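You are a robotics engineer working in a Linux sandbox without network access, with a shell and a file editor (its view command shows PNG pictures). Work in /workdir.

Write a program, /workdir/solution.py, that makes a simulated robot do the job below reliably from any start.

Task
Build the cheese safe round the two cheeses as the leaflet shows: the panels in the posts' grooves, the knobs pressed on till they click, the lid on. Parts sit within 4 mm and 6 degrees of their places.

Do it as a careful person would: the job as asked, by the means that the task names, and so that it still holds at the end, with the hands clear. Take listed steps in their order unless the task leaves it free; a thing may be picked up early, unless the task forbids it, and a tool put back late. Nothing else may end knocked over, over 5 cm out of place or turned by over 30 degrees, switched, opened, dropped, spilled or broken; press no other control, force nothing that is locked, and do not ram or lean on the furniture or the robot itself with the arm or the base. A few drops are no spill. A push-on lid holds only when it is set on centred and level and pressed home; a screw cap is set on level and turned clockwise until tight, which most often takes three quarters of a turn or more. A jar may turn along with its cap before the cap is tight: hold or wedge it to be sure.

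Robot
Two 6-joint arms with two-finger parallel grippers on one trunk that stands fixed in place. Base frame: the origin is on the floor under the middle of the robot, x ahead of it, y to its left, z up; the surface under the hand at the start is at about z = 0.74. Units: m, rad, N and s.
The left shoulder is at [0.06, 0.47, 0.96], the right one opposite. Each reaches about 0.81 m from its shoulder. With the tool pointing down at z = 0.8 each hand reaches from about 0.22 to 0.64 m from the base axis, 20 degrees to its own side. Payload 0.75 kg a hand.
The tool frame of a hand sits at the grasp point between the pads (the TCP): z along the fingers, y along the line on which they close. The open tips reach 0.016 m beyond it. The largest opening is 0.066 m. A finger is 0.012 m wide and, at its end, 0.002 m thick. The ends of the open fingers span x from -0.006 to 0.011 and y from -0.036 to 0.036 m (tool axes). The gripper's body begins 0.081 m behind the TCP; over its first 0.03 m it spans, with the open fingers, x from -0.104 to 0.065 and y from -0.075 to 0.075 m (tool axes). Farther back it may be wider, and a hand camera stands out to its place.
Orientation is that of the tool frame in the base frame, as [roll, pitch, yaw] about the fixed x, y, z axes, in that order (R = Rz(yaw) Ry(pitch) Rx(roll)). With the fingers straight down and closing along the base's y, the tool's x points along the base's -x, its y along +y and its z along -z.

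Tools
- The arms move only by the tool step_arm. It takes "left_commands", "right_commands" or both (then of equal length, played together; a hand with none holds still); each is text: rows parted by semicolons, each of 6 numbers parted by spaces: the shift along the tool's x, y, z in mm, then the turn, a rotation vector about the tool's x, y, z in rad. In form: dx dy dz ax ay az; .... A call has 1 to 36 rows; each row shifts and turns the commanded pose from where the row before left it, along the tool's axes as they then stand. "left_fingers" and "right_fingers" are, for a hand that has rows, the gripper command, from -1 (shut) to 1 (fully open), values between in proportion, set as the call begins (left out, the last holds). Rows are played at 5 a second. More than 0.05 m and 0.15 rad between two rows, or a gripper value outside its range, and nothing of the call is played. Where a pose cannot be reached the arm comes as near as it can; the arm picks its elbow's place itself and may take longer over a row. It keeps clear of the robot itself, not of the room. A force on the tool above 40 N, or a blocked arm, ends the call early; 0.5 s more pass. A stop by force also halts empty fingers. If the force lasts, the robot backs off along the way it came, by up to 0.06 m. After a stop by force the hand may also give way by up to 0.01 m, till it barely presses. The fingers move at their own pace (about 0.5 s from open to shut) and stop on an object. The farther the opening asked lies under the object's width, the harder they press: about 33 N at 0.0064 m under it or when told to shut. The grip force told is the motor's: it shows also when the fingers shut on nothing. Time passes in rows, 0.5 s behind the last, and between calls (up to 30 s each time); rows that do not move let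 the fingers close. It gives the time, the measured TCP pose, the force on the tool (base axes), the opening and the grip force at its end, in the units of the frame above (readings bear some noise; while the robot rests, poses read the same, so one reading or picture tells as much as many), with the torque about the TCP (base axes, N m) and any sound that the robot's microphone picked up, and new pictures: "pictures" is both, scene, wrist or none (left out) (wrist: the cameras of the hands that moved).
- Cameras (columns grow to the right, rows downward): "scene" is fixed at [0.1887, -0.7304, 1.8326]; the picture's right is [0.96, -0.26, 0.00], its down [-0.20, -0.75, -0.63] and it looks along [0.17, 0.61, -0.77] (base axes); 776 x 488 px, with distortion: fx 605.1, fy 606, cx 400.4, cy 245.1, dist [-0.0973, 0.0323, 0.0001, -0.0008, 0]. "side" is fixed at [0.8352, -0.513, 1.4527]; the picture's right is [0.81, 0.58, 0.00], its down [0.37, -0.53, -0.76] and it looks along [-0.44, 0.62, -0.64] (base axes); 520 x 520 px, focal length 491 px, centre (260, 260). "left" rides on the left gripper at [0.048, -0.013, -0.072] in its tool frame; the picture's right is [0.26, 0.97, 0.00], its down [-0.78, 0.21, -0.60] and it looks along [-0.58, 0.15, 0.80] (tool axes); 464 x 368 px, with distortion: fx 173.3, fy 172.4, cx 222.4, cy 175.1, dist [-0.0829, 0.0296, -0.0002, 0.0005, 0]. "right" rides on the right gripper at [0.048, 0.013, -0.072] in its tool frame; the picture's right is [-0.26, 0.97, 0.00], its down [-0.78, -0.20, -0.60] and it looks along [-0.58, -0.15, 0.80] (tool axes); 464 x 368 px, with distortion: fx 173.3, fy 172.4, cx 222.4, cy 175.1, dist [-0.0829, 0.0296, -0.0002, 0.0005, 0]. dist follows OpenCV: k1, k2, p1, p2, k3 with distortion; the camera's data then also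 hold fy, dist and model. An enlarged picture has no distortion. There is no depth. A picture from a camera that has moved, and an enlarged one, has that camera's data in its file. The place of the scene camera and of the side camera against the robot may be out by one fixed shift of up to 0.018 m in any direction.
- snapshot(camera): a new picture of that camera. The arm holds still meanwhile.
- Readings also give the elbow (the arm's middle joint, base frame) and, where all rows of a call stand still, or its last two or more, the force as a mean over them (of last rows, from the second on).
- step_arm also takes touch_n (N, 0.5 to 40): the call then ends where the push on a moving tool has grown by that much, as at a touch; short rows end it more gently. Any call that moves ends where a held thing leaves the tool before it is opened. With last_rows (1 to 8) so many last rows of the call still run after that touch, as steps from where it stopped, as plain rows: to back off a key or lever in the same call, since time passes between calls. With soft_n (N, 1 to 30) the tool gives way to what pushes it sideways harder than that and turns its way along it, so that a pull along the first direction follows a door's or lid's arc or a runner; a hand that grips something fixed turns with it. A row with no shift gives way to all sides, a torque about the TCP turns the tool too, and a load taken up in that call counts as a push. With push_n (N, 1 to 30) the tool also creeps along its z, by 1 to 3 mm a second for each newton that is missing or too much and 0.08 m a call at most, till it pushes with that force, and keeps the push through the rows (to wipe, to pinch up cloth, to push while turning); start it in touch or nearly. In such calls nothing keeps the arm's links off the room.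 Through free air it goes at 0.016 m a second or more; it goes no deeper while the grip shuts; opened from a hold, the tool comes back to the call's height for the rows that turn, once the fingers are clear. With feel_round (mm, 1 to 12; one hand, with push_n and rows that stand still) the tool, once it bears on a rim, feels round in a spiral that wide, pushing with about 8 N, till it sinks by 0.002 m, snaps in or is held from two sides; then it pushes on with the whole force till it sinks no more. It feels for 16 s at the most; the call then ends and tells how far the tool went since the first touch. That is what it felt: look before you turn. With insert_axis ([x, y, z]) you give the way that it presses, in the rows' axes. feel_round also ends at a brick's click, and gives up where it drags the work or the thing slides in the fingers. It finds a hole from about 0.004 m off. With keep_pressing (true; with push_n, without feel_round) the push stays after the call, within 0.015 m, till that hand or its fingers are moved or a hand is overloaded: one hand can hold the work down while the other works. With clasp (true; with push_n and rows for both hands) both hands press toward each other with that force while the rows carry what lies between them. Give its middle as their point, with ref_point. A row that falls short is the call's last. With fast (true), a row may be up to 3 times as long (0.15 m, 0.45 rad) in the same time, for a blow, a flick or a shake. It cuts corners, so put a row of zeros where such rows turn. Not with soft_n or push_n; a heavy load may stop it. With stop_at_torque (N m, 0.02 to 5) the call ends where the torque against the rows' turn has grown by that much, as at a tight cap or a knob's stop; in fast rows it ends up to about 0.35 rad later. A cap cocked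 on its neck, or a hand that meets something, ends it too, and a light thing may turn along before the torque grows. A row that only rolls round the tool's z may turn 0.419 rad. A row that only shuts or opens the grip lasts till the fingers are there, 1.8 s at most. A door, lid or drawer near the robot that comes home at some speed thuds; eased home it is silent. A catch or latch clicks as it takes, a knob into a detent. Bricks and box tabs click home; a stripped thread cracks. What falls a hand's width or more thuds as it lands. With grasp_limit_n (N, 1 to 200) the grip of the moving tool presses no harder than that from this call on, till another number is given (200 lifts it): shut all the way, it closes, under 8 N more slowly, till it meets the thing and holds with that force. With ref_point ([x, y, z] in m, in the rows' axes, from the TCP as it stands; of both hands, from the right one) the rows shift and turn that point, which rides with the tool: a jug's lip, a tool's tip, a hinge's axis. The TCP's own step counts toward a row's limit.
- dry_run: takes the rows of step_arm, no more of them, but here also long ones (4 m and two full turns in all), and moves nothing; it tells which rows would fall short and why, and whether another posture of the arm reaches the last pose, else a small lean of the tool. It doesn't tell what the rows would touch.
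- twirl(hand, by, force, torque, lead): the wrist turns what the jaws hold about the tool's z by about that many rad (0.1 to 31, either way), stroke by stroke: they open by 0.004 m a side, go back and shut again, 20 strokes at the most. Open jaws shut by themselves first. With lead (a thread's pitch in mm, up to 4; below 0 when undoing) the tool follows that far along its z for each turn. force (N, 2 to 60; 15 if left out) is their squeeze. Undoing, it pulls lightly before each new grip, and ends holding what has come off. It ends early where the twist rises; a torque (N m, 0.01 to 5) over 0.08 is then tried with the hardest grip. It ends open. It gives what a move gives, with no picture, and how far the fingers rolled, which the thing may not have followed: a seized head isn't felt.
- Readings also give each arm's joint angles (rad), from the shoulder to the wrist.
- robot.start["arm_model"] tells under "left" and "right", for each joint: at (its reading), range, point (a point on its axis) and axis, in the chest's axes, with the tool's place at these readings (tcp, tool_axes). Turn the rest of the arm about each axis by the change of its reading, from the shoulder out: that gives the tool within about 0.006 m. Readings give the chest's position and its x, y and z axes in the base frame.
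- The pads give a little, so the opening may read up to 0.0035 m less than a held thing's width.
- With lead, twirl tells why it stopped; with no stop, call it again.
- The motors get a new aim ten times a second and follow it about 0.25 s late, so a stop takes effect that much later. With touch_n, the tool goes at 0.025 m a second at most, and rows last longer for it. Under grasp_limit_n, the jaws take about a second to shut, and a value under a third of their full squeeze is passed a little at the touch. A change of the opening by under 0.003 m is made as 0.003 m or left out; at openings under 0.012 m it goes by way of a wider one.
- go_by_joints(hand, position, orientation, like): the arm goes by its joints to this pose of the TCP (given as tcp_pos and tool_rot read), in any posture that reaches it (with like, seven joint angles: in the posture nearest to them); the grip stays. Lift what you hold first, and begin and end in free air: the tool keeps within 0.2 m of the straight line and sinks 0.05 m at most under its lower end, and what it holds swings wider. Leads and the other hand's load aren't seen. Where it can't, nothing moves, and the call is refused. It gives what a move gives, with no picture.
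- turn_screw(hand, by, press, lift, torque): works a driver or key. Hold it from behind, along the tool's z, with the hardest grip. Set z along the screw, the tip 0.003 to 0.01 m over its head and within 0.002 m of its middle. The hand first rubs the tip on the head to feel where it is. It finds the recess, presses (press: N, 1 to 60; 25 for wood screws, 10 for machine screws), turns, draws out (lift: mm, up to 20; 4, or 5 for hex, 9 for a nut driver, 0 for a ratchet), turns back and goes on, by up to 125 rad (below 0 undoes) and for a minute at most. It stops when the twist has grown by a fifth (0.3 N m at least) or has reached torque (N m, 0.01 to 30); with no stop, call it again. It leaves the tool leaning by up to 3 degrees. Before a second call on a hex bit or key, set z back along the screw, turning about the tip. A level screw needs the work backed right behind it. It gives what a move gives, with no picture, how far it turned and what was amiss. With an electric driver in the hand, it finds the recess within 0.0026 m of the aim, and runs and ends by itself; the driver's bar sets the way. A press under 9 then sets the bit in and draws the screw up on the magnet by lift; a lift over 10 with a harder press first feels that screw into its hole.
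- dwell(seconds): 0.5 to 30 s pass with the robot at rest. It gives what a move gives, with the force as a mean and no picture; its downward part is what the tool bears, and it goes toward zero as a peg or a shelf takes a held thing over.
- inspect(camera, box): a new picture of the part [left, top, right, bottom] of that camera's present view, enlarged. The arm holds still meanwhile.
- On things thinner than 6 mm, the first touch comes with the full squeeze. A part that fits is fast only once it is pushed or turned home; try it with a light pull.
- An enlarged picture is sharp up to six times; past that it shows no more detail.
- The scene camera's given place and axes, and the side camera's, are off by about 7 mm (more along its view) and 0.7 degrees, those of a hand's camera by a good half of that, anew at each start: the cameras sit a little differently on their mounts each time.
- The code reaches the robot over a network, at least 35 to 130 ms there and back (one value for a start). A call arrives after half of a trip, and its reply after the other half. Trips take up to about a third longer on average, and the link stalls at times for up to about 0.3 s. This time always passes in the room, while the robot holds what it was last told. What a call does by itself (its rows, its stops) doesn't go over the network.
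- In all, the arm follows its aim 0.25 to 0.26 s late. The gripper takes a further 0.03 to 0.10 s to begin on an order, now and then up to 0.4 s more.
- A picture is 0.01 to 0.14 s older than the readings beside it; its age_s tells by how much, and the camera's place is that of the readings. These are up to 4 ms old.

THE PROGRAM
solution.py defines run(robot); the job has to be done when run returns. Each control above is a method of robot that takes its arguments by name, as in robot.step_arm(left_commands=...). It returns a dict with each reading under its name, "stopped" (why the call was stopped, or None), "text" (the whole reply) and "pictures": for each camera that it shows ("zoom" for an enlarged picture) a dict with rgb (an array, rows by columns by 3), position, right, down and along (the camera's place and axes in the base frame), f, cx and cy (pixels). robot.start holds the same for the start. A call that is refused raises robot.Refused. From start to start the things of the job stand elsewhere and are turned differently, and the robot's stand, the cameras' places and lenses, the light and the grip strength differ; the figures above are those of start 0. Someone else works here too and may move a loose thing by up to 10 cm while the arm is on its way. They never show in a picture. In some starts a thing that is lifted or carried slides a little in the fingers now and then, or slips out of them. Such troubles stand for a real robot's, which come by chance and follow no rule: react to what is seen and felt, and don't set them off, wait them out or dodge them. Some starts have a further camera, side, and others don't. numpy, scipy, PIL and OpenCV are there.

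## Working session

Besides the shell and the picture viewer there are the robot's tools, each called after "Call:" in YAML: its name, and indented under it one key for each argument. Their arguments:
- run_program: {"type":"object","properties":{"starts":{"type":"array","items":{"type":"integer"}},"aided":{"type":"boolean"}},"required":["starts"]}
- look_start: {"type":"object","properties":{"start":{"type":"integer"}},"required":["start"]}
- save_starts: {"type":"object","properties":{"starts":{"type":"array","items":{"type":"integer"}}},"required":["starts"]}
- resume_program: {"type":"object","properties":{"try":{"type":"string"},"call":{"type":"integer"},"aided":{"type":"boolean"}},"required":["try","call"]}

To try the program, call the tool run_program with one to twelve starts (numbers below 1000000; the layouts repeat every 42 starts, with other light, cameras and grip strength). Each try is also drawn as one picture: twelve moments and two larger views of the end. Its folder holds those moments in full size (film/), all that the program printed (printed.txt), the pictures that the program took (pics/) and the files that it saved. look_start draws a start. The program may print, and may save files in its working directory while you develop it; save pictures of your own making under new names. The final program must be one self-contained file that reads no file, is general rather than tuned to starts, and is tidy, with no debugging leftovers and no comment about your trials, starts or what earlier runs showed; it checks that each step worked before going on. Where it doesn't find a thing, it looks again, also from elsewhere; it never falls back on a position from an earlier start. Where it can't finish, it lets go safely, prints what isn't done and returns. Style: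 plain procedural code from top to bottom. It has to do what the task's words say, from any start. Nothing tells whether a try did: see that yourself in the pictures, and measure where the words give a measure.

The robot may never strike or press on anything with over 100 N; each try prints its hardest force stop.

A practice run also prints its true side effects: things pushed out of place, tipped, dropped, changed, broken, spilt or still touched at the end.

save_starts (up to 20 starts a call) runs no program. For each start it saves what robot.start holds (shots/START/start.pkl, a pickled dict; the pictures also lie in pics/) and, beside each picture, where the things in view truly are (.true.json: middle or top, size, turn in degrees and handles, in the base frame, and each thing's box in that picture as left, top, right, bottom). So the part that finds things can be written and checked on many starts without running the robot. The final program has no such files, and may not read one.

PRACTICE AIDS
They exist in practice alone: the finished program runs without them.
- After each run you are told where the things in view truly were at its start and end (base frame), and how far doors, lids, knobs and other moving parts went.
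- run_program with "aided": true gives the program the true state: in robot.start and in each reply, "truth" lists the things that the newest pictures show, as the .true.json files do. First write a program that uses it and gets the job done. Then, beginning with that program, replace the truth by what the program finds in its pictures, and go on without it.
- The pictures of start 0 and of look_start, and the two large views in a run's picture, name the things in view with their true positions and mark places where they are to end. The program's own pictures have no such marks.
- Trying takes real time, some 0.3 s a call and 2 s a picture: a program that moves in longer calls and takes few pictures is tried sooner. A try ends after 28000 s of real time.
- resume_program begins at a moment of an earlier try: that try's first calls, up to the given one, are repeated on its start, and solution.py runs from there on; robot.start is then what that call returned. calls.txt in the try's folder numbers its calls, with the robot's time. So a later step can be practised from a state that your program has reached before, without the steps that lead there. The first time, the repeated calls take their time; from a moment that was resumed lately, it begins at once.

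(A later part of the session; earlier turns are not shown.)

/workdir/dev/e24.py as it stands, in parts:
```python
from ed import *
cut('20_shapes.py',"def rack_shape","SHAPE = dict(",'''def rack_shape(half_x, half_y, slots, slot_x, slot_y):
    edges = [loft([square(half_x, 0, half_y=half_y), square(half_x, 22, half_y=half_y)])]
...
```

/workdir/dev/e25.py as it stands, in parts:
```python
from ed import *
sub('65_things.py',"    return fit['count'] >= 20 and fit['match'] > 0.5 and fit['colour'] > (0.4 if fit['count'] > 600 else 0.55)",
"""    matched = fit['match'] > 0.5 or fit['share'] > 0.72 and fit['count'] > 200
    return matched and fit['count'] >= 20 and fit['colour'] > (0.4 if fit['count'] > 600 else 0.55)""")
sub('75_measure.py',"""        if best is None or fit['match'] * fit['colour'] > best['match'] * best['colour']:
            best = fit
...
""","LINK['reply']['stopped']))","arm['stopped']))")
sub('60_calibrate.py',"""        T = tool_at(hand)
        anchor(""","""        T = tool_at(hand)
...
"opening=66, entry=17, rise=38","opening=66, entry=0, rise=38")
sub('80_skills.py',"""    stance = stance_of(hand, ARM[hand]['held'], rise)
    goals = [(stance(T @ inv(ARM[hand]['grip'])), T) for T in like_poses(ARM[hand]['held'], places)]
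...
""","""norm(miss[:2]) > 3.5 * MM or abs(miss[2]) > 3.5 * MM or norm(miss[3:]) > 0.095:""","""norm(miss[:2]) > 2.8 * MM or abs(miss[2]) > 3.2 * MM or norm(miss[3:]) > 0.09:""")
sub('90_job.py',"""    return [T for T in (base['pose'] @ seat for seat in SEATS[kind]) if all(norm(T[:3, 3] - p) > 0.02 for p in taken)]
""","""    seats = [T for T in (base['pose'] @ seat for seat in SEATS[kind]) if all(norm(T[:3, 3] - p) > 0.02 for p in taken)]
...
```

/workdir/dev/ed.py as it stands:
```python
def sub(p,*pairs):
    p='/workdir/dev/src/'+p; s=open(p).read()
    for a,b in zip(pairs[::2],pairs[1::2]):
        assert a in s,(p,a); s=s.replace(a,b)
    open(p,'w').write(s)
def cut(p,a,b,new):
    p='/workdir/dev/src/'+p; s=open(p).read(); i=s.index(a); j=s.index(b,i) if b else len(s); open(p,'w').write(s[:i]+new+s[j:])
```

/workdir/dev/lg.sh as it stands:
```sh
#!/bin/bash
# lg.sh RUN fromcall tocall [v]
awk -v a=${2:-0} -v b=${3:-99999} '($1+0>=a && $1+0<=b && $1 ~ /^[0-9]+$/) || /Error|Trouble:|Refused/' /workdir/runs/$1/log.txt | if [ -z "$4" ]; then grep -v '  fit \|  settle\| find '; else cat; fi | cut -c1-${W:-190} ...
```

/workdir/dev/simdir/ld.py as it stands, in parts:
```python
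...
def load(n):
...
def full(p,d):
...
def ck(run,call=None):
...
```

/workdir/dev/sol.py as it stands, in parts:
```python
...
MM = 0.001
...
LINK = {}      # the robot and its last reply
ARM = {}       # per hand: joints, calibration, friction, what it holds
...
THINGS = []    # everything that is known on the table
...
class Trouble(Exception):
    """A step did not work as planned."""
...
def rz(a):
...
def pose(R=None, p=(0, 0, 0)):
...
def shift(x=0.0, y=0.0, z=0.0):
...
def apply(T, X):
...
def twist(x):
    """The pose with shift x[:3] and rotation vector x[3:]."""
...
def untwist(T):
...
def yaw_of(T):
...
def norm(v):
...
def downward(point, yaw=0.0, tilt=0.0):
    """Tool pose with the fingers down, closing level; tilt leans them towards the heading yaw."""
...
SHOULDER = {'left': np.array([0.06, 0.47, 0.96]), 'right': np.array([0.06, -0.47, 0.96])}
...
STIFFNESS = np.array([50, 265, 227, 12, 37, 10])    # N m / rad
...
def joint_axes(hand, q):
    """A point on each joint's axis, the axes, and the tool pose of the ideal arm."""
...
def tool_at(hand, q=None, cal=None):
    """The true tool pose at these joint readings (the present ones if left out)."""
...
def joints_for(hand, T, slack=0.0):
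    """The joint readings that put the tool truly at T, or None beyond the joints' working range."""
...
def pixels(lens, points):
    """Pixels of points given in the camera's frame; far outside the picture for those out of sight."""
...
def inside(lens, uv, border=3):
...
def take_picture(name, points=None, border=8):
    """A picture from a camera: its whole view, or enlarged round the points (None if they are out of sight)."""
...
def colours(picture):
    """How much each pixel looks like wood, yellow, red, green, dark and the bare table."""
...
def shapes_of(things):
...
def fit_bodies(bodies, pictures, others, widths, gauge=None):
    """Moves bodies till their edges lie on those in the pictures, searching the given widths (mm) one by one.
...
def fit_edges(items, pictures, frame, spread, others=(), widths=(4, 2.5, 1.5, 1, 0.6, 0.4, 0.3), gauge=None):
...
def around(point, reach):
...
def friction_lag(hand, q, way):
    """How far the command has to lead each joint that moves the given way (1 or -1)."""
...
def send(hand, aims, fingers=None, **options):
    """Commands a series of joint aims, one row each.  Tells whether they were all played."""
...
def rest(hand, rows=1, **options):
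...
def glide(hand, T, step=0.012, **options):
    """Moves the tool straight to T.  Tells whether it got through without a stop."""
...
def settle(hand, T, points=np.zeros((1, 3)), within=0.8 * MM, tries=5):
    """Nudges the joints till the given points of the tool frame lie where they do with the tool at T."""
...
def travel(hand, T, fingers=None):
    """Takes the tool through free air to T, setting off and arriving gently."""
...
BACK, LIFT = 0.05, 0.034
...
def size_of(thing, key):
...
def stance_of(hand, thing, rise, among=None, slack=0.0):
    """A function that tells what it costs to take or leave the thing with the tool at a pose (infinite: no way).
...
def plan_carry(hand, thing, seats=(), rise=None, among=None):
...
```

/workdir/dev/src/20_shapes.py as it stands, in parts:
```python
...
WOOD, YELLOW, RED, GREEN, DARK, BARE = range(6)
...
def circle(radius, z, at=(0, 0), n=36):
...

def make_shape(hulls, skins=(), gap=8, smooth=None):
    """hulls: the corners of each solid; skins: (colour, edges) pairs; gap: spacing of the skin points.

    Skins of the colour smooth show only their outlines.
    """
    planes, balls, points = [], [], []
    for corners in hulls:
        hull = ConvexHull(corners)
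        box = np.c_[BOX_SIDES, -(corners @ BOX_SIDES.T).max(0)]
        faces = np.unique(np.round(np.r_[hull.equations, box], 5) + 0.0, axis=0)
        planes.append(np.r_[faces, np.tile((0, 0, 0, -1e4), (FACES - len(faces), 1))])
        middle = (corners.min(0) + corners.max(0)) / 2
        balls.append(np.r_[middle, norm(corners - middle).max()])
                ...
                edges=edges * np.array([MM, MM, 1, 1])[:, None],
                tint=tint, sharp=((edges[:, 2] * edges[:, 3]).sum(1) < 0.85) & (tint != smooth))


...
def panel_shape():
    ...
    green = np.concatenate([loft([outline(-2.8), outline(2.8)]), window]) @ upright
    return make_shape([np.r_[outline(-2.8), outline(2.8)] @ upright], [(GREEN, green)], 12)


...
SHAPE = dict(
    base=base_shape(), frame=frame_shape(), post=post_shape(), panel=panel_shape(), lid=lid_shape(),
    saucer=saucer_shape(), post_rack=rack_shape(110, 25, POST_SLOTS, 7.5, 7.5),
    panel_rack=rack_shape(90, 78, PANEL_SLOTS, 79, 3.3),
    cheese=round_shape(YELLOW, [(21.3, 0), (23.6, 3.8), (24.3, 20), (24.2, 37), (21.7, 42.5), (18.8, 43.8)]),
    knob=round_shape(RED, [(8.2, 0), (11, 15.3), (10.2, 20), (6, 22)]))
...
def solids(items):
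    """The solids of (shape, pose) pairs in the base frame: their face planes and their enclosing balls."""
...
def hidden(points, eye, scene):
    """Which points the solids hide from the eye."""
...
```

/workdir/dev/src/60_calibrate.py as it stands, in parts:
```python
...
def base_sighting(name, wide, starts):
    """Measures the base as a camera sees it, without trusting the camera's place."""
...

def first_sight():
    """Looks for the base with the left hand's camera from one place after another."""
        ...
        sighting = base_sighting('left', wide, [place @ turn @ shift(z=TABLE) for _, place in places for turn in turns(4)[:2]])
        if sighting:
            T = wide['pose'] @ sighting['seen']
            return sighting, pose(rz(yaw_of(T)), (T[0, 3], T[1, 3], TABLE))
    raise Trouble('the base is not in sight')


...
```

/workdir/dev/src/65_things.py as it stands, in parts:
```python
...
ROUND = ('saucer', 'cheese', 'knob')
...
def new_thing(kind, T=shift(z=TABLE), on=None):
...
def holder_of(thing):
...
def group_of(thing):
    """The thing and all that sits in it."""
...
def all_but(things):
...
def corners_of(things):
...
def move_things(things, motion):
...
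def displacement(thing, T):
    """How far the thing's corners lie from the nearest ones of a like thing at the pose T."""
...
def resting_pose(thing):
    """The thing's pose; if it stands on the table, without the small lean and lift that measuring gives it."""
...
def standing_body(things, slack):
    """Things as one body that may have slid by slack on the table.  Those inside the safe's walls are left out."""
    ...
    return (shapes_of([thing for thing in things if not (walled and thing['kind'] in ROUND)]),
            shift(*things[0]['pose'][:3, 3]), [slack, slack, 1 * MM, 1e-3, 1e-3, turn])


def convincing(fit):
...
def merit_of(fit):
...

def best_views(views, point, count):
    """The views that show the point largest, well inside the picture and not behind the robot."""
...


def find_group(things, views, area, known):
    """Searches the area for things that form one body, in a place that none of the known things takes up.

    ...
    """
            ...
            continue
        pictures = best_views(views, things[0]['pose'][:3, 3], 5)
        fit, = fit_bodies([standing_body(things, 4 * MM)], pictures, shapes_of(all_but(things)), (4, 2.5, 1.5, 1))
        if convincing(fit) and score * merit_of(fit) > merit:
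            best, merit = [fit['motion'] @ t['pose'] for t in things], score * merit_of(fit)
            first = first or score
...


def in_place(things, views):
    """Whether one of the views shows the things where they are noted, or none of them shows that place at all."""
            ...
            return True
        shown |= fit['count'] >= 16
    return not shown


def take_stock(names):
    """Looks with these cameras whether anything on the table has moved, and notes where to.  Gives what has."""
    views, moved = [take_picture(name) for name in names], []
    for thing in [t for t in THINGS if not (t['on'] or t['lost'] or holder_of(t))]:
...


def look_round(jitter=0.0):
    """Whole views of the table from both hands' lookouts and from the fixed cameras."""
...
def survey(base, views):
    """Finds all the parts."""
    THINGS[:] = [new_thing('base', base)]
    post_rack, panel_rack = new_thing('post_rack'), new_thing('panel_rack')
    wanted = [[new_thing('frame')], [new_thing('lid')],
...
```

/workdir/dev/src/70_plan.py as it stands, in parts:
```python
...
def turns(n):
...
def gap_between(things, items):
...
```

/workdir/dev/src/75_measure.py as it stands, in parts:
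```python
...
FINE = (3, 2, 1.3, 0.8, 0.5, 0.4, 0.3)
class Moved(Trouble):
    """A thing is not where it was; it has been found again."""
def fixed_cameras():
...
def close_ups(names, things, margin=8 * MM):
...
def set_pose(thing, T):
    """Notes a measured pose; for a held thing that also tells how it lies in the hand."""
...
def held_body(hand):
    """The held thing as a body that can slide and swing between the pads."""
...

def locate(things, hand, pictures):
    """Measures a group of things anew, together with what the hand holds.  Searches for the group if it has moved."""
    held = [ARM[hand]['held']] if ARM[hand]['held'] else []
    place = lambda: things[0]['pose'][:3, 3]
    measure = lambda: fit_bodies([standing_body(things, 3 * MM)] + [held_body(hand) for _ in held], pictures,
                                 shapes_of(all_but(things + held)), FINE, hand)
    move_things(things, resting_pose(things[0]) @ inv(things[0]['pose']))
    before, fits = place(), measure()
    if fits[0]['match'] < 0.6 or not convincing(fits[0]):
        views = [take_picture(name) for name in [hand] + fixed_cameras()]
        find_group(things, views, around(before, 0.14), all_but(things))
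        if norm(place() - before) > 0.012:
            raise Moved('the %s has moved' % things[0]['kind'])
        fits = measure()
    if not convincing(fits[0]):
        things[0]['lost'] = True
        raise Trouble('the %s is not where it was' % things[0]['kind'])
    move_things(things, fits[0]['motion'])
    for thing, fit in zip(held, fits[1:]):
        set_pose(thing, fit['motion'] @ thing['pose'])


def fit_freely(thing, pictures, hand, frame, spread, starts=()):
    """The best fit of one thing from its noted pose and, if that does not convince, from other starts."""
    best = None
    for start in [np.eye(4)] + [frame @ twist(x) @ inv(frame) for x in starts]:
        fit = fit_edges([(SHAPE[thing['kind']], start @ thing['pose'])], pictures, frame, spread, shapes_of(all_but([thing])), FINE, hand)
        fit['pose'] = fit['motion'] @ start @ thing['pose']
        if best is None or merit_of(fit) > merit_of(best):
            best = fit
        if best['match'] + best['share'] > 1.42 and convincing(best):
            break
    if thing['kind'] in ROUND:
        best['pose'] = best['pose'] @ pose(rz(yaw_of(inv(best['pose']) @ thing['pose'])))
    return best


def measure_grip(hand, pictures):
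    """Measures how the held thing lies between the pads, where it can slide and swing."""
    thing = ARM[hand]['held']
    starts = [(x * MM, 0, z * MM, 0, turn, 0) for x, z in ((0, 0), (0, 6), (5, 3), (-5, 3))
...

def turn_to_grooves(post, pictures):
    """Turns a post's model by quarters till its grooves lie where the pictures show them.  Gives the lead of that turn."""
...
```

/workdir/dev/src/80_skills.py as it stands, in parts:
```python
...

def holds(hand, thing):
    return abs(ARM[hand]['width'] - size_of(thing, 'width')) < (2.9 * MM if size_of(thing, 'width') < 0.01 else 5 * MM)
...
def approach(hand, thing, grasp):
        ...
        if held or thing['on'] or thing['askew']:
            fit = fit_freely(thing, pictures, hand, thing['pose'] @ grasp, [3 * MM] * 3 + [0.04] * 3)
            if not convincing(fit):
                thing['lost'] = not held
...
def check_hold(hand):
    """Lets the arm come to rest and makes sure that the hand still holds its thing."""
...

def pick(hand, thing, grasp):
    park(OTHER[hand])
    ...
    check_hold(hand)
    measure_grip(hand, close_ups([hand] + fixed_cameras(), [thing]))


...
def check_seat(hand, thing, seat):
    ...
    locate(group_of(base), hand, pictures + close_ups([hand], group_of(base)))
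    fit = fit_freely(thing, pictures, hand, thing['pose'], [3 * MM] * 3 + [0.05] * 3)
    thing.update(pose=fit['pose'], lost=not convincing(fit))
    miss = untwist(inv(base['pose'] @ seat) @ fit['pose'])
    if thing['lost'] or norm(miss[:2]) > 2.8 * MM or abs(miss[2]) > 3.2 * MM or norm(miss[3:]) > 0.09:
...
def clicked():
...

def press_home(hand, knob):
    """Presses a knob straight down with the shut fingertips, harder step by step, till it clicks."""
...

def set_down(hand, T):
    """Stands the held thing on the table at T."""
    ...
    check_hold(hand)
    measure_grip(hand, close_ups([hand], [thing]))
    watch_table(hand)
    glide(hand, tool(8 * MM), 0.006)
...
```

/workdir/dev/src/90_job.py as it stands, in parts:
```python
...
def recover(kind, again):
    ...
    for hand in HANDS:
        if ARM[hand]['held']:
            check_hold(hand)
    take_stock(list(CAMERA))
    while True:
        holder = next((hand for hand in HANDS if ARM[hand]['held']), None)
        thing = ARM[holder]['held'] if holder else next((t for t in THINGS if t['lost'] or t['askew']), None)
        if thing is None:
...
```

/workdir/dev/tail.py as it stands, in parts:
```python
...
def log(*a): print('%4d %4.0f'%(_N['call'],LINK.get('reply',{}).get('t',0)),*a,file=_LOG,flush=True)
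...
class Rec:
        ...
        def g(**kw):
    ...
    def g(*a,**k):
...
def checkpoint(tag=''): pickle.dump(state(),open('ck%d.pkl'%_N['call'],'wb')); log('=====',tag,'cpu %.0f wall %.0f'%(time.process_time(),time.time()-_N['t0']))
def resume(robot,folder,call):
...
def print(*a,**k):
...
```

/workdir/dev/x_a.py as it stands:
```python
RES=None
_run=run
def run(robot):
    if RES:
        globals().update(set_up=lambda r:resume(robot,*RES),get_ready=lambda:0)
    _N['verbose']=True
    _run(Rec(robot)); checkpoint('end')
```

View /workdir/dev/m1.png

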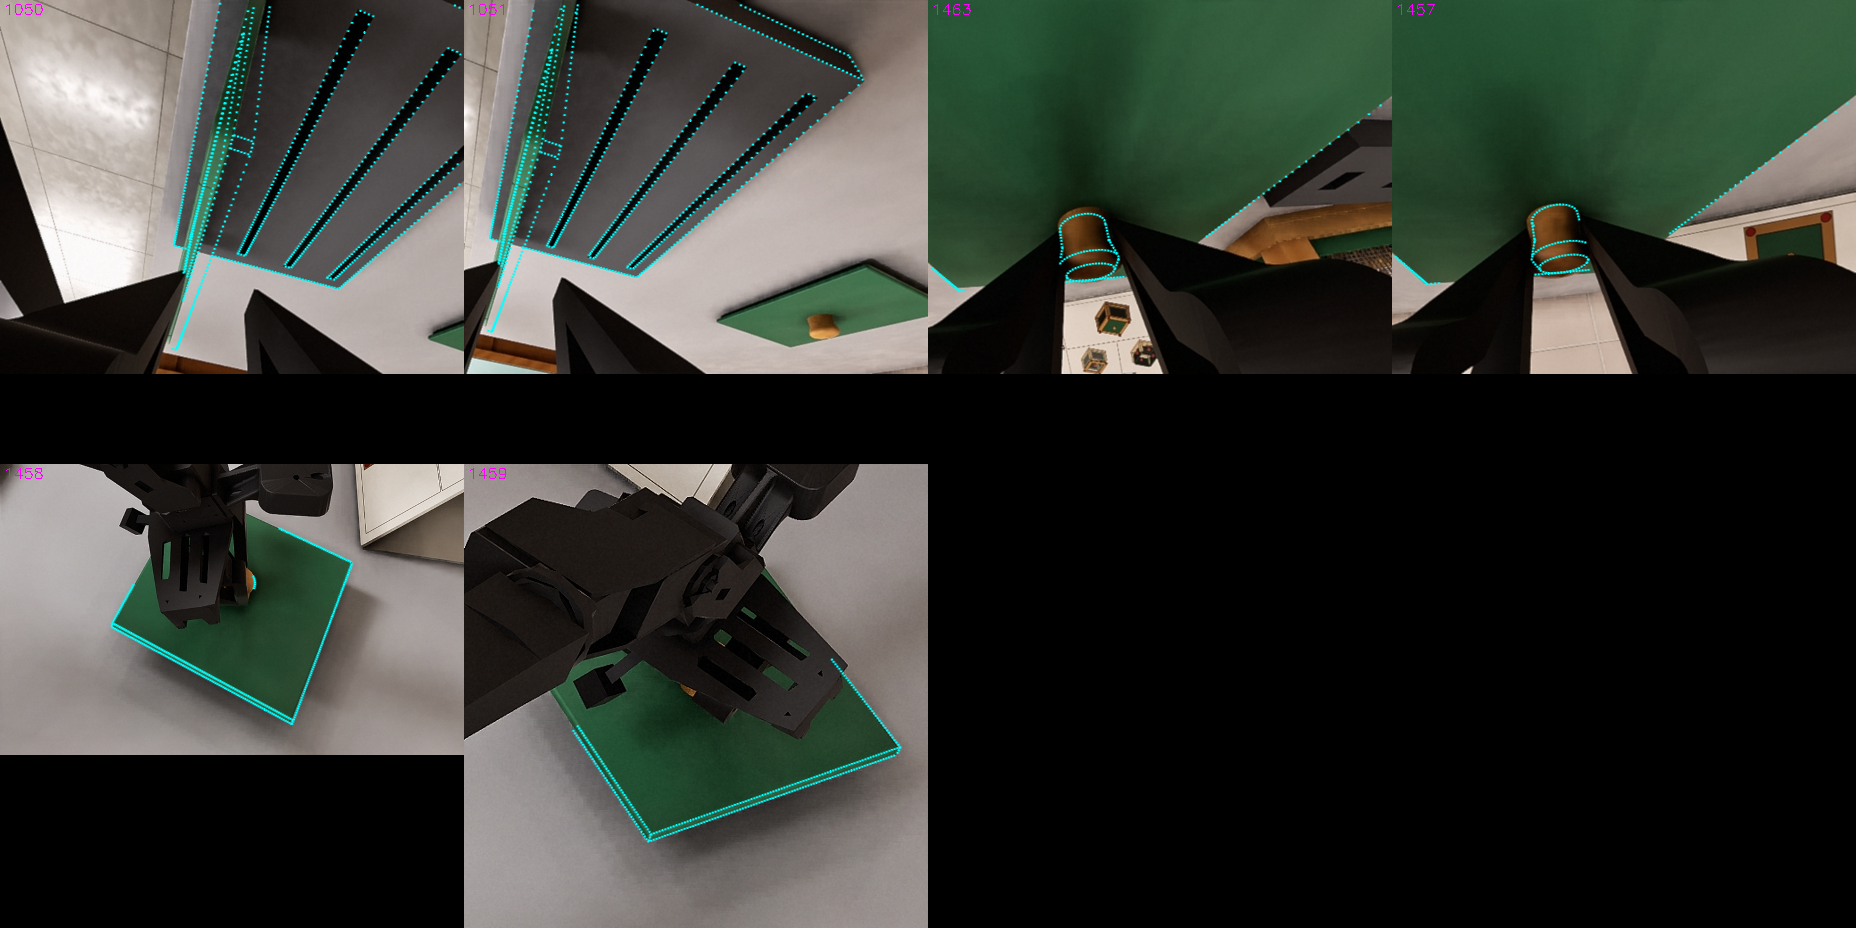

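```bash
cd /workdir/dev && cat > e1.py <<'E'
from ed import *
sub('20_shapes.py',"def make_shape(hulls, skins=(), gap=8, smooth=None):","def make_shape(hulls, skins=(), gap=8, smooth=None, crease=0.85):",
"    Skins of the colour smooth show only their outlines.\n","    Skins of the colour smooth show only their outlines, as do faces whose normals' dot product exceeds crease.\n",
".sum(1) < 0.85) & (tint",".sum(1) < crease) & (tint",
"[(GREEN, green)], 12)","[(GREEN, green)], 12, crease=0.5)")
sub('65_things.py',"[slack, slack, 1 * MM, 1e-3, 1e-3, turn])","[slack, slack, 0.7 * slack, slack, slack, turn])",
'''def best_views(''','''def shown_share(things, view):
    """How much of the things lies in the view and is not hidden by other things or by the robot."""
    points = corners_of(things)
    points = points[::len(points) // 100 + 1]
    within = inside(view['lens'], pixels(view['lens'], apply(inv(view['pose']), points)))
    return np.mean(within & ~hidden(points, view['pose'][:3, 3], solids(shapes_of(all_but(things)) + view['robot'])))


def best_views(''',
'''        pictures = best_views(views, things[0]['pose'][:3, 3], 5)
''','''        pictures = best_views(views, things[0]['pose'][:3, 3], 5)
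        if max(shown_share(things, picture) for picture in pictures) < 0.3:
            continue
''',
"shown |= fit['count'] >= 16","shown |= fit['count'] >= 16 and shown_share(things, view) > 0.55",
'''def take_stock(names):''','''def has_moved(things, views):
    """Searches for a group round its place.  Where it is found elsewhere, that is noted."""
    before = things[0]['pose']
    find_group(things, views, around(before[:3, 3], 0.135), all_but(things))
    if displacement(things[0], before) > 0.012:
        return True
    move_things(things, before @ inv(things[0]['pose']))
    return False


def take_stock(names):''')
cut('65_things.py',"    views, moved = [take_picture(name) for name in names], []","def look_round",'''    views = [take_picture(name) for name in names]
    groups = [group_of(t) for t in THINGS if not (t['on'] or t['lost'] or holder_of(t))]
    return [group[0] for group in groups if not in_place(group, views) and has_moved(group, views)]


''')
sub('65_things.py',"    THINGS[:] = [new_thing('base', base)]\n","    THINGS[:] = [new_thing('base', turn_to_rings(base, views))]\n")
sub('60_calibrate.py','''def first_sight():''','''def turn_to_rings(base, pictures):
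    """The base's pose, turned by a quarter if the pictures show the green rings on its other diagonal."""
    rings = np.concatenate([circle(33.5, 13, (a, a)) for a in (31, -31)]) * MM
    green = np.zeros(2)
    for picture in pictures:
        grown = cv2.dilate(colours(picture)[..., GREEN], np.ones((3, 3), np.uint8))
        for k, turn in enumerate(turns(4)[:2]):
            uv = pixels(picture['lens'], apply(inv(picture['pose']) @ base @ turn, rings))
            u, v = np.round(uv[inside(picture['lens'], uv)]).astype(int).T
            green[k] += grown[v, u].sum()
    return base @ turns(4)[int(np.argmax(green))]


def first_sight():''',
'''        if sighting:
            T = wide['pose'] @ sighting['seen']
''','''        if sighting:
            sighting = base_sighting('left', wide, [turn_to_rings(wide['pose'] @ sighting['seen'], [wide])])
        if sighting:
            T = wide['pose'] @ sighting['seen']
''')
cut('75_measure.py',"def locate(","def turn_to_grooves",'''def locate(things, hand, pictures):
    """Measures a group of things anew, together with what the hand holds.  Searches for the group if it has moved."""
    held, best = [ARM[hand]['held']] if ARM[hand]['held'] else [], None
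    move_things(things, resting_pose(things[0]) @ inv(things[0]['pose']))
    for part, slack, widths in ((things, 3 * MM, FINE), (things[:1], 3 * MM, FINE), (things, 7 * MM, (7, 4.5) + FINE)):
        bodies = [standing_body(part, slack)] + [held_body(hand) for _ in held]
        fits = fit_bodies(bodies, pictures, shapes_of(all_but(part + held)), widths, hand)
        if best is None or outdoes(fits[0], best[0]):
            best = fits
        if best[0]['match'] > 0.6 and convincing(best[0]):
            break
    else:
        if has_moved(things, [take_picture(name) for name in [hand] + fixed_cameras()]):
            raise Moved('the %s has moved' % things[0]['kind'])
    if not convincing(best[0]):
        things[0]['lost'] = True
        raise Trouble('the %s is not where it was' % things[0]['kind'])
    move_things(things, best[0]['motion'])
    for thing, fit in zip(held, best[1:]):
        set_pose(thing, fit['motion'] @ thing['pose'])


def fit_freely(thing, pictures, hand, frame, spread, starts=()):
    """The fit of one thing from its noted pose or, if that is clearly better, from one of the other starts."""
    others, fits = shapes_of(all_but([thing])), []
    for start in [np.eye(4)] + [frame @ twist(x) @ inv(frame) for x in starts]:
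        fit = fit_edges([(SHAPE[thing['kind']], start @ thing['pose'])], pictures, frame, spread, others, FINE, hand)
        fits.append(dict(fit, pose=fit['motion'] @ start @ thing['pose']))
        if fit['match'] + fit['share'] > 1.42 and convincing(fit):
            break
    best = max([fit for fit in fits if outdoes(fit, fits[0])] or fits[:1], key=merit_of)
    if thing['kind'] in ROUND:
        best['pose'] = best['pose'] @ pose(rz(yaw_of(inv(best['pose']) @ thing['pose'])))
    return best


def measure_grip(hand, pictures):
    """Measures how the held thing lies between the pads, where it can slide and swing."""
    thing = ARM[hand]['held']
    starts = [(x * MM, 0, z * MM, 0, turn, 0) for x, z in ((0, 0), (0, 6), (5, 3), (-5, 3), (0, 12))
              for turn in (0, 0.08, -0.08, 0.2, -0.2, 0.4, -0.4)][1:]
    fit = fit_freely(thing, pictures, hand, *held_body(hand)[1:], starts)
    if not plausible(fit):
        raise Trouble('the %s is not seen in the hand' % thing['kind'])
    moved = norm(corners_of([thing]) - apply(fit['pose'], SHAPE[thing['kind']]['corners'])).max()
    set_pose(thing, fit['pose'])
    return moved


''')
sub('65_things.py','''def shown_share(''','''def plausible(fit):
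    """Whether a fit is good enough to bear out a pose that is expected anyway."""
    return convincing(fit) or fit['share'] > 0.55 and fit['colour'] > 0.6 and fit['count'] > 100


def outdoes(fit, other):
    """Whether a fit is clearly better than another."""
    better = merit_of(fit) > 1.08 * merit_of(other) and fit['share'] > other['share'] - 0.02
    return convincing(fit) and (better or not plausible(other))


def shown_share(''')
sub('80_skills.py',
'''            fit = fit_freely(thing, pictures, hand, thing['pose'] @ grasp, [3 * MM] * 3 + [0.04] * 3)
            if not convincing(fit):''','''            fit = fit_freely(thing, pictures, hand, thing['pose'] @ grasp, [3 * MM] * 3 + [0.04] * 3, LEANS)
            if not plausible(fit):''',
'''def holds(hand''','''LEANS = [(0, y * MM, 0, -y / 100, 0, 0) for y in (5, -5)] + [(x * MM, 0, 0, 0, x / 100, 0) for x in (5, -5)]


def holds(hand''',
'''    check_hold(hand)
    measure_grip(hand, close_ups([hand] + fixed_cameras(), [thing]))


def best_goal''','''    draw_clear(hand)
    measure_grip(hand, close_ups([hand] + fixed_cameras(), [thing]))


def best_goal''',
'''def pick(hand''','''def draw_clear(hand):
    """Makes sure that the hand holds its thing, and lifts it till it is clear of all others."""
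    thing = ARM[hand]['held']
    check_hold(hand)
    for _ in range(8):
        if gap_between([thing], shapes_of(all_but([thing]))) < 4 * MM:
            glide(hand, shift(z=0.02) @ tool_at(hand), 0.005)
            check_hold(hand)


def pick(hand''',
'''    fit = fit_freely(thing, pictures, hand, thing['pose'], [3 * MM] * 3 + [0.05] * 3)
    thing.update(pose=fit['pose'], lost=not convincing(fit))
''','''    along = 0.3 * MM if thing['kind'] == 'panel' else 3 * MM
    fit = fit_freely(thing, pictures, hand, thing['pose'], [along, 3 * MM, 3 * MM] + [0.05] * 3)
    thing.update(pose=fit['pose'], lost=not plausible(fit))
''',
"    measure_grip(hand, close_ups([hand], [thing]))\n    watch_table","    measure_grip(hand, close_ups([hand] + fixed_cameras(), [thing]))\n    watch_table")
sub('90_job.py',"        if ARM[hand]['held']:\n            check_hold(hand)\n    take_stock","        if ARM[hand]['held']:\n            draw_clear(hand)\n    take_stock")
E
python e1.py && python build.py x_a.py && grep -n "def gap_between" -A6 src/70_plan.py && cat > t57.py <<'E'
# replay recorded first grip fits with the present code
from ld import *
kind=sys.argv[1]
for run in sys.argv[2:]:
    D=load(run); ck(run); last=None; out=[]
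    for e in D:
        if e['tag']!='fit' or e['items'][0][0]!=kind or len(e['items'])>1 or e['spread'][4]!=0.1: continue
        key=tuple(p['id'] for p in e['pics'])
        if key==last or len(key)>3 or (last and key[:len(last)]==last): continue
        last=key
        pics=[full(p,e['dir']) for p in e['pics']]; ot=[(SHAPE[k],T) for k,T in e['others']]
        THINGS[:]=[new_thing(k,T) for k,T in e['others']]; th=new_thing(kind,e['items'][0][1])
        starts=[(x*MM,0,z*MM,0,t,0) for x,z in ((0,0),(0,6),(5,3),(-5,3),(0,12)) for t in (0,.08,-.08,.2,-.2,.4,-.4)][1:]
        r=fit_freely(th,pics,e['gauge'],e['frame'],e['spread'],starts); g=inv(e['frame'])@r['pose']; u=untwist(inv(e['frame'])@r['pose']@inv(th['pose'])@e['frame'])
        c=apply(g,np.zeros(3))*1000
        out.append('%d:%s m%.2f s%.2f | x%.1f z%.1f sw%.0f'%(e['call'],e['gauge'][0],r['match'],r['share'],c[0],c[2],1000*np.arctan2(g[0,2],-g[2,2])))
    print(run); print('\n'.join('   '.join(out[i:i+3]) for i in range(0,len(out),3)))
E
python t57.py panel 022_start2 022_start13
```

```text
2506 lines
imports ok
216:def gap_between(things, items):
217-    scene = solids(items)
218-    return min([clearance(apply(T, shape['points']), scene) for shape, T in shapes_of(things)] + [0.03])
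219-
220-
221-def reach_cost(site):
222-    """What it costs the left arm to reach the seats of posts and panels with the base at the site."""
022_start2
681:l m0.89 s0.89 | x24.7 z107.3 sw-219   686:l m0.90 s0.91 | x23.5 z108.2 sw-226   692:l m0.90 s0.91 | x23.6 z108.3 sw-227
742:l m0.88 s0.89 | x1.8 z109.3 sw-248   747:l m0.83 s0.87 | x2.3 z109.3 sw-255   753:l m0.85 s0.88 | x2.4 z109.4 sw-256
807:l m0.86 s0.87 | x13.6 z108.8 sw-366   812:l m0.86 s0.85 | x13.3 z109.2 sw-367   821:l m0.86 s0.85 | x13.5 z109.6 sw-369
829:l m0.86 s0.84 | x12.6 z109.7 sw-360   839:l m0.84 s0.84 | x41.9 z100.2 sw-659   873:l m0.63 s0.72 | x63.3 z102.8 sw-884
881:l m0.64 s0.76 | x46.2 z99.5 sw-768   893:l m0.25 s0.38 | x62.2 z93.3 sw-892   901:l m0.22 s0.36 | x44.8 z96.7 sw-743
909:l m0.26 s0.45 | x50.5 z95.7 sw-816   917:l m0.27 s0.44 | x63.6 z92.4 sw-903   925:l m0.23 s0.38 | x59.5 z94.5 sw-870
933:l m0.23 s0.40 | x49.7 z94.9 sw-803   937:l m0.23 s0.40 | x47.7 z96.2 sw-791
022_start13
805:l m0.88 s0.90 | x13.3 z108.4 sw-353   811:l m0.88 s0.88 | x13.1 z109.4 sw-356   818:l m0.88 s0.88 | x13.2 z109.6 sw-357
846:l m0.88 s0.88 | x16.0 z110.8 sw-378   897:r m0.87 s0.87 | x-47.7 z113.6 sw934   902:r m0.88 s0.89 | x-47.4 z113.5 sw931
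920:l m0.89 s0.90 | x27.0 z101.6 sw-250   925:l m0.88 s0.89 | x26.7 z101.6 sw-252   931:l m0.87 s0.89 | x26.7 z101.9 sw-252
980:l m0.87 s0.87 | x27.3 z104.7 sw-494   986:l m0.81 s0.88 | x26.6 z105.8 sw-492   993:l m0.82 s0.88 | x26.5 z105.8 sw-492
1048:r m0.89 s0.89 | x-49.9 z113.6 sw946   1053:r m0.88 s0.89 | x-53.6 z111.6 sw984   1072:l m0.89 s0.90 | x25.4 z100.8 sw-230
1077:l m0.88 s0.88 | x25.2 z104.8 sw-223   1083:l m0.88 s0.88 | x25.2 z104.9 sw-223   1107:l m0.87 s0.89 | x25.1 z104.9 sw-222
1158:l m0.81 s0.86 | x22.6 z107.7 sw-286
```

```bash
cd /workdir/dev && cat > e2.py <<'E'
from ed import *
cut('80_skills.py',"def press_home(","def set_down(",'''def pressing_pose(hand, knob):
    """The most upright tool pose with the shut fingertips on a knob, and the point of them that touches it.

    A tool that has to lean does so sideways, so that the fingertips' long edge stays level.
    """
    top, stance = apply(knob['pose'], np.array([0, 0, 23 * MM])), stance_of(hand, knob, LIFT, slack=0.05)
    heading, options = np.arctan2(*(top - SHOULDER[hand])[1::-1]), []
    for tilt, side in [(0, 0)] + list(itertools.product(np.radians((0, 4, 8, 12, 17, 23, 30, 38, 46)), (1, -1))):
        R = downward((0, 0, 0), heading, tilt)[:3, :3] @ rz(side * np.pi / 2)
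        tip = np.array([2.5, -2 * np.clip(R[2, 1] / 0.1, -1, 1), 16]) * MM
        T = pose(R, top - R @ tip)
        options.append((stance(T) + 3 * tilt, T, tip))
    cost, T, tip = min(options, key=lambda option: option[0])
    if cost == np.inf:
        raise Trouble('a knob cannot be reached for pressing')
    return T, tip


def press_home(hand, knob):
    """Presses a knob straight down with the shut fingertips, harder step by step, till it clicks."""
    T, tip = pressing_pose(hand, knob)
    travel(hand, shift(z=0.015) @ T, 0.0)
    glide(hand, shift(z=5 * MM) @ T, 0.004)
    settle(hand, shift(z=5 * MM) @ T, tip[None])
    glide(hand, T, 0.003, learn=False)
    points, axes, tool = joint_axes(hand, ARM[hand]['q'])
    q, levers = ARM[hand]['q'], np.cross(axes, apply(tool, tip) - points)
    forth, back = friction_lag(hand, q, 1), friction_lag(hand, q, -1)
    start, aside = q + (forth + back) / 2 - (forth - back) / 2 * np.clip(levers[:, 2] / 0.02, -1, 1), np.zeros(2)
    for force in range(3, 60, 3):
        aim = start + levers @ np.r_[aside, -force] / STIFFNESS
        if not send(hand, [aim] * 2) or clicked() or LINK['reply'][hand + '_contact_force'][2] > 36:
            break
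        aside += np.clip((apply(T, tip) - apply(tool_at(hand), tip))[:2] / MM, -1.5, 1.5)
    glide(hand, shift(z=0.035) @ T, 0.008, learn=False)
    rest(hand, 2, fingers=size_of(knob, 'opening'))


''')
E
python e2.py && cat > x_e.py <<'E'
RES=('022_start7',1189)
def old_press(hand, knob):
    grasp = plan_carry(hand, knob)[1]
    R = (tool_at(hand) if grasp is None else knob['pose'] @ grasp)[:3, :3]
    tip = np.array([2.5 - 5.5 * np.clip(R[2, 0] / 0.15, -1, 1), 0, 16]) * MM
    T = pose(R, apply(knob['pose'], np.array([0, 0, 23 * MM])) - R @ tip)
    travel(hand, shift(z=0.015) @ T, 0.0)
    glide(hand, shift(z=5 * MM) @ T, 0.004)
    settle(hand, shift(z=5 * MM) @ T, tip[None])
    glide(hand, T, 0.003, learn=False)
    points, axes, tool = joint_axes(hand, ARM[hand]['q'])
    q, lever = ARM[hand]['q'], -np.cross(axes, apply(tool, tip) - points)[:, 2]
    forth, back = friction_lag(hand, q, 1), friction_lag(hand, q, -1)
    start = q + (forth + back) / 2 + (forth - back) / 2 * np.clip(lever / 0.02, -1, 1)
    for force in range(3, 31, 3):
        if not send(hand, [start + force * lever / STIFFNESS] * 2) or clicked(): break
        if force in (3,30): close_ups(['side','scene'],[knob],0.004); log('   old',force,_N['call'],LINK['reply'][hand+'_contact_force'])
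    glide(hand, shift(z=0.035) @ T, 0.008, learn=False)
    rest(hand, 2, fingers=size_of(knob, 'opening'))
_new=press_home
def press_home(hand,knob):
    if not _N.get('old'): _N['old']=1; old_press(hand,knob)
    if not clicked():
        T,tip=pressing_pose(hand,knob); log('   press pose',np.degrees(np.arccos(-T[2,2])),T[:3,:3][2],joints_for(hand,T,0.05)*100); _new(hand,knob)
_run=run
def run(robot):
    globals().update(set_up=lambda r:resume(robot,*RES),get_ready=lambda:0)
    _N['verbose']=True
    _run(Rec(robot)); checkpoint('end')
E
python build.py x_e.py && python - <<'E'
from ld import *
ck('022_start7',1407)
for k in [t for t in THINGS if t['kind']=='knob']:
    T,tip=pressing_pose('left',k); print(k['pose'][:3,3],np.degrees(np.arccos(-T[2,2])),T[2,:3],joints_for('left',T,.05))
E
```

```text
2545 lines
imports ok
[0.47 0.29 0.89] 0.0 [-0.  0. -1.] [ 0.42  0.35  1.51  0.08  1.33 -0.03]
[0.45 0.45 0.89] 0.0 [-0.  0. -1.] [ 0.04  0.16  1.79  0.09  1.24 -0.03]
[0.64 0.31 0.89] 17.000000000000007 [-0.   -0.29 -0.96] [0.27 0.69 0.96 0.09 1.24 1.54]
[0.62 0.48 0.89] 4.000000000000042 [-0.   -0.07 -1.  ] [-0.02  0.7   0.91  0.09  1.51  1.54]
```

Call:
resume_program:
  try: "022_start7"
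  call: 1189
  aided: true

```text
start 7: the program ran to its end; ended at 1721 s after 184 calls; force stops 1, the hardest at 40 N; side effects: none; picture: runs/023_start7/film.png
truly, at the start (base frame, m): cheese safe base middle [0.494, 0.181, 0.754], turned -98.0 degrees; grooved corner post middle [0.367, 0.541, 0.823], turned -84.0 degrees; grooved corner post middle [0.373, 0.486, 0.823], turned -174.0 degrees; grooved corner post middle [0.379, 0.43, 0.823], turned -174.0 degrees; grooved corner post middle [0.385, 0.375, 0.823], turned 6.0 degrees; gauze panel middle [0.321, -0.038, 0.802], turned -92.0 degrees; gauze panel middle [0.363, -0.04, 0.802], turned -92.0 degrees; gauze panel middle [0.405, -0.041, 0.802], turned -92.0 degrees; gauze panel middle [0.447, -0.043, 0.802], turned -92.0 degrees; small clay saucer middle [0.354, 0.659, 0.75], turned 4.0 degrees; small hard cheese middle [0.621, -0.156, 0.762], turned 55.0 degrees; small clay saucer middle [0.47, 0.688, 0.75], turned 135.0 degrees; small hard cheese middle [0.466, -0.315, 0.762], turned -65.0 degrees; top frame middle [0.538, 0.459, 0.746], turned -92.0 degrees; green safe lid middle [0.58, -0.028, 0.758], turned -90.0 degrees; red corner knob middle [0.297, 0.221, 0.751], turned -92.0 degrees
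truly, at the end (base frame, m): cheese safe base middle [0.528, 0.363, 0.754], turned -84.0 degrees; grooved corner post middle [0.621, 0.287, 0.829], turned 96.0 degrees; grooved corner post middle [0.604, 0.456, 0.829], turned -174.0 degrees; grooved corner post middle [0.435, 0.44, 0.829], turned -84.0 degrees; grooved corner post middle [0.452, 0.27, 0.829], turned 6.0 degrees; gauze panel middle [0.519, 0.448, 0.825], turned 5.0 degrees; gauze panel middle [0.536, 0.278, 0.825], turned 6.0 degrees; gauze panel middle [0.444, 0.355, 0.825], turned -84.0 degrees; gauze panel middle [0.613, 0.372, 0.825], turned -84.0 degrees; small clay saucer middle [0.495, 0.391, 0.76], turned -83.0 degrees; small hard cheese middle [0.561, 0.336, 0.777], turned 92.0 degrees; small clay saucer middle [0.561, 0.335, 0.76], turned 94.0 degrees; small hard cheese middle [0.495, 0.391, 0.777], turned -47.0 degrees; top frame middle [0.528, 0.363, 0.89], turned -84.0 degrees; green safe lid middle [0.528, 0.362, 0.907], turned 6.0 degrees; red corner knob middle [0.435, 0.44, 0.907], turned -56.0 degrees
The cheese safe is built.
```

```bash
cd /workdir; W=100 bash dev/lg.sh 023_start7 1205 1400 | grep "old\|press\|step \|heard\|limit\|PRINT" | awk '/press pose/{p=1} p||/old/' | sed 's/ w [0-9.]*$//' | cut -c1-75 | head -64; cd dev; python sf.py 023_start7 $(grep " old " ../runs/023_start7/log.txt | awk '{print "p"$5-1, "p"$5}' | tr '\n' ' ') -r
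```

```text
1222 1530 old 3 1222 [12.8, 0.4, 13.0]
1232 1541 press pose 4.000000000000042 [-0. -0.1 -1. ] [ -1.4 71.1 90. 8.7 
1233 1546 step [617.5 476.2 947.7] F [-22.9 0.4 -5.9]
1234 1548 step [617.5 476.3 939.1] F [25.6 0.1 2.9]
1235 1549 step [617.4 476.1 939.7] F [-18.6 -0.1 -3.6]
1236 1550 step [617.4 476.5 936.9] F [-22.3 -1.7 -4.8]
1237 1551 step [618.5 477.6 936.4] F [20.3 0.4 1.4]
1238 1552 step [618. 477.9 935.2] F [ 3.5 -0.1 4.8]
1239 1553 step [616.6 473.8 930.7] F [-11.3 2.4 4.4]
1240 1554 step [617.2 476.8 930.1] F [12.3 -0.3 13.8]
1241 1555 step [617.6 476.9 929.9] F [-1.3 -0.3 14.8]
1242 1556 step [616. 476.4 930.1] F [-6.9 0.2 15.7]
1243 1556 ! step_arm None | heard: snap
1243 1557 step [617.6 476.1 929.3] F [15.8 1.1 23.9]
1244 1559 step [617.2 476.8 968.3] F [-3.5 -1.3 -6. ]
1245 1560 step [617.2 476.4 969.3] F [ 3.3 -0.5 -4.2]
1245 1560 pressed snap
1301 1624 press pose 17.000000000000007 [-0. -0.3 -1. ] [ 27.5 68.8 96.6 8.
1302 1631 step [632.7 307.1 949. ] F [23.9 -6.5 2.9]
1303 1633 step [633.3 306.1 937.4] F [ 3.7 -1.3 5.1]
1304 1634 step [633.7 306.7 936. ] F [23.5 -6.3 2.6]
1305 1635 step [634. 306.2 937.6] F [-20.2 5.8 -4.8]
1306 1636 step [633.7 306. 932.3] F [ 4.6 -1.5 4.8]
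1307 1637 step [632.2 306.7 929.8] F [0.4 0.3 5.9]
1308 1638 step [632.5 308.3 929.9] F [-12.7 1.5 6.4]
1309 1639 step [632.3 306.2 929.8] F [-11.4 3.5 7.3]
1310 1640 step [633.1 308.3 929.5] F [ 2. -3.4 15. ]
1311 1640 ! step_arm None | heard: snap
1311 1641 step [633.8 305.3 928.9] F [-5.5 0.8 15.1]
1312 1643 step [633.4 305.3 967.5] F [-2. 0.1 -8.2]
1313 1644 step [633.8 305.7 969.6] F [-4.6 1. -7.2]
1313 1644 pressed snap
1373 1721 PRINT The cheese safe is built.
```

```bash
cd /workdir/dev && cat > e3.py <<'E'
from ed import *
sub('80_skills.py','''    for force in range(3, 60, 3):
        aim''','''    springs = inv(levers[:, :2].T @ (levers[:, :2] / STIFFNESS[:, None]))
    for force in range(3, 60, 3):
        aim''',"aside += np.clip((apply(T, tip) - apply(tool_at(hand), tip))[:2] / MM, -1.5, 1.5)","aside += 0.6 * springs @ np.clip((apply(T, tip) - apply(tool_at(hand), tip))[:2], -2 * MM, 2 * MM)")
E
python e3.py; python build.py x_a.py
```

```text
2524 lines
imports ok
```

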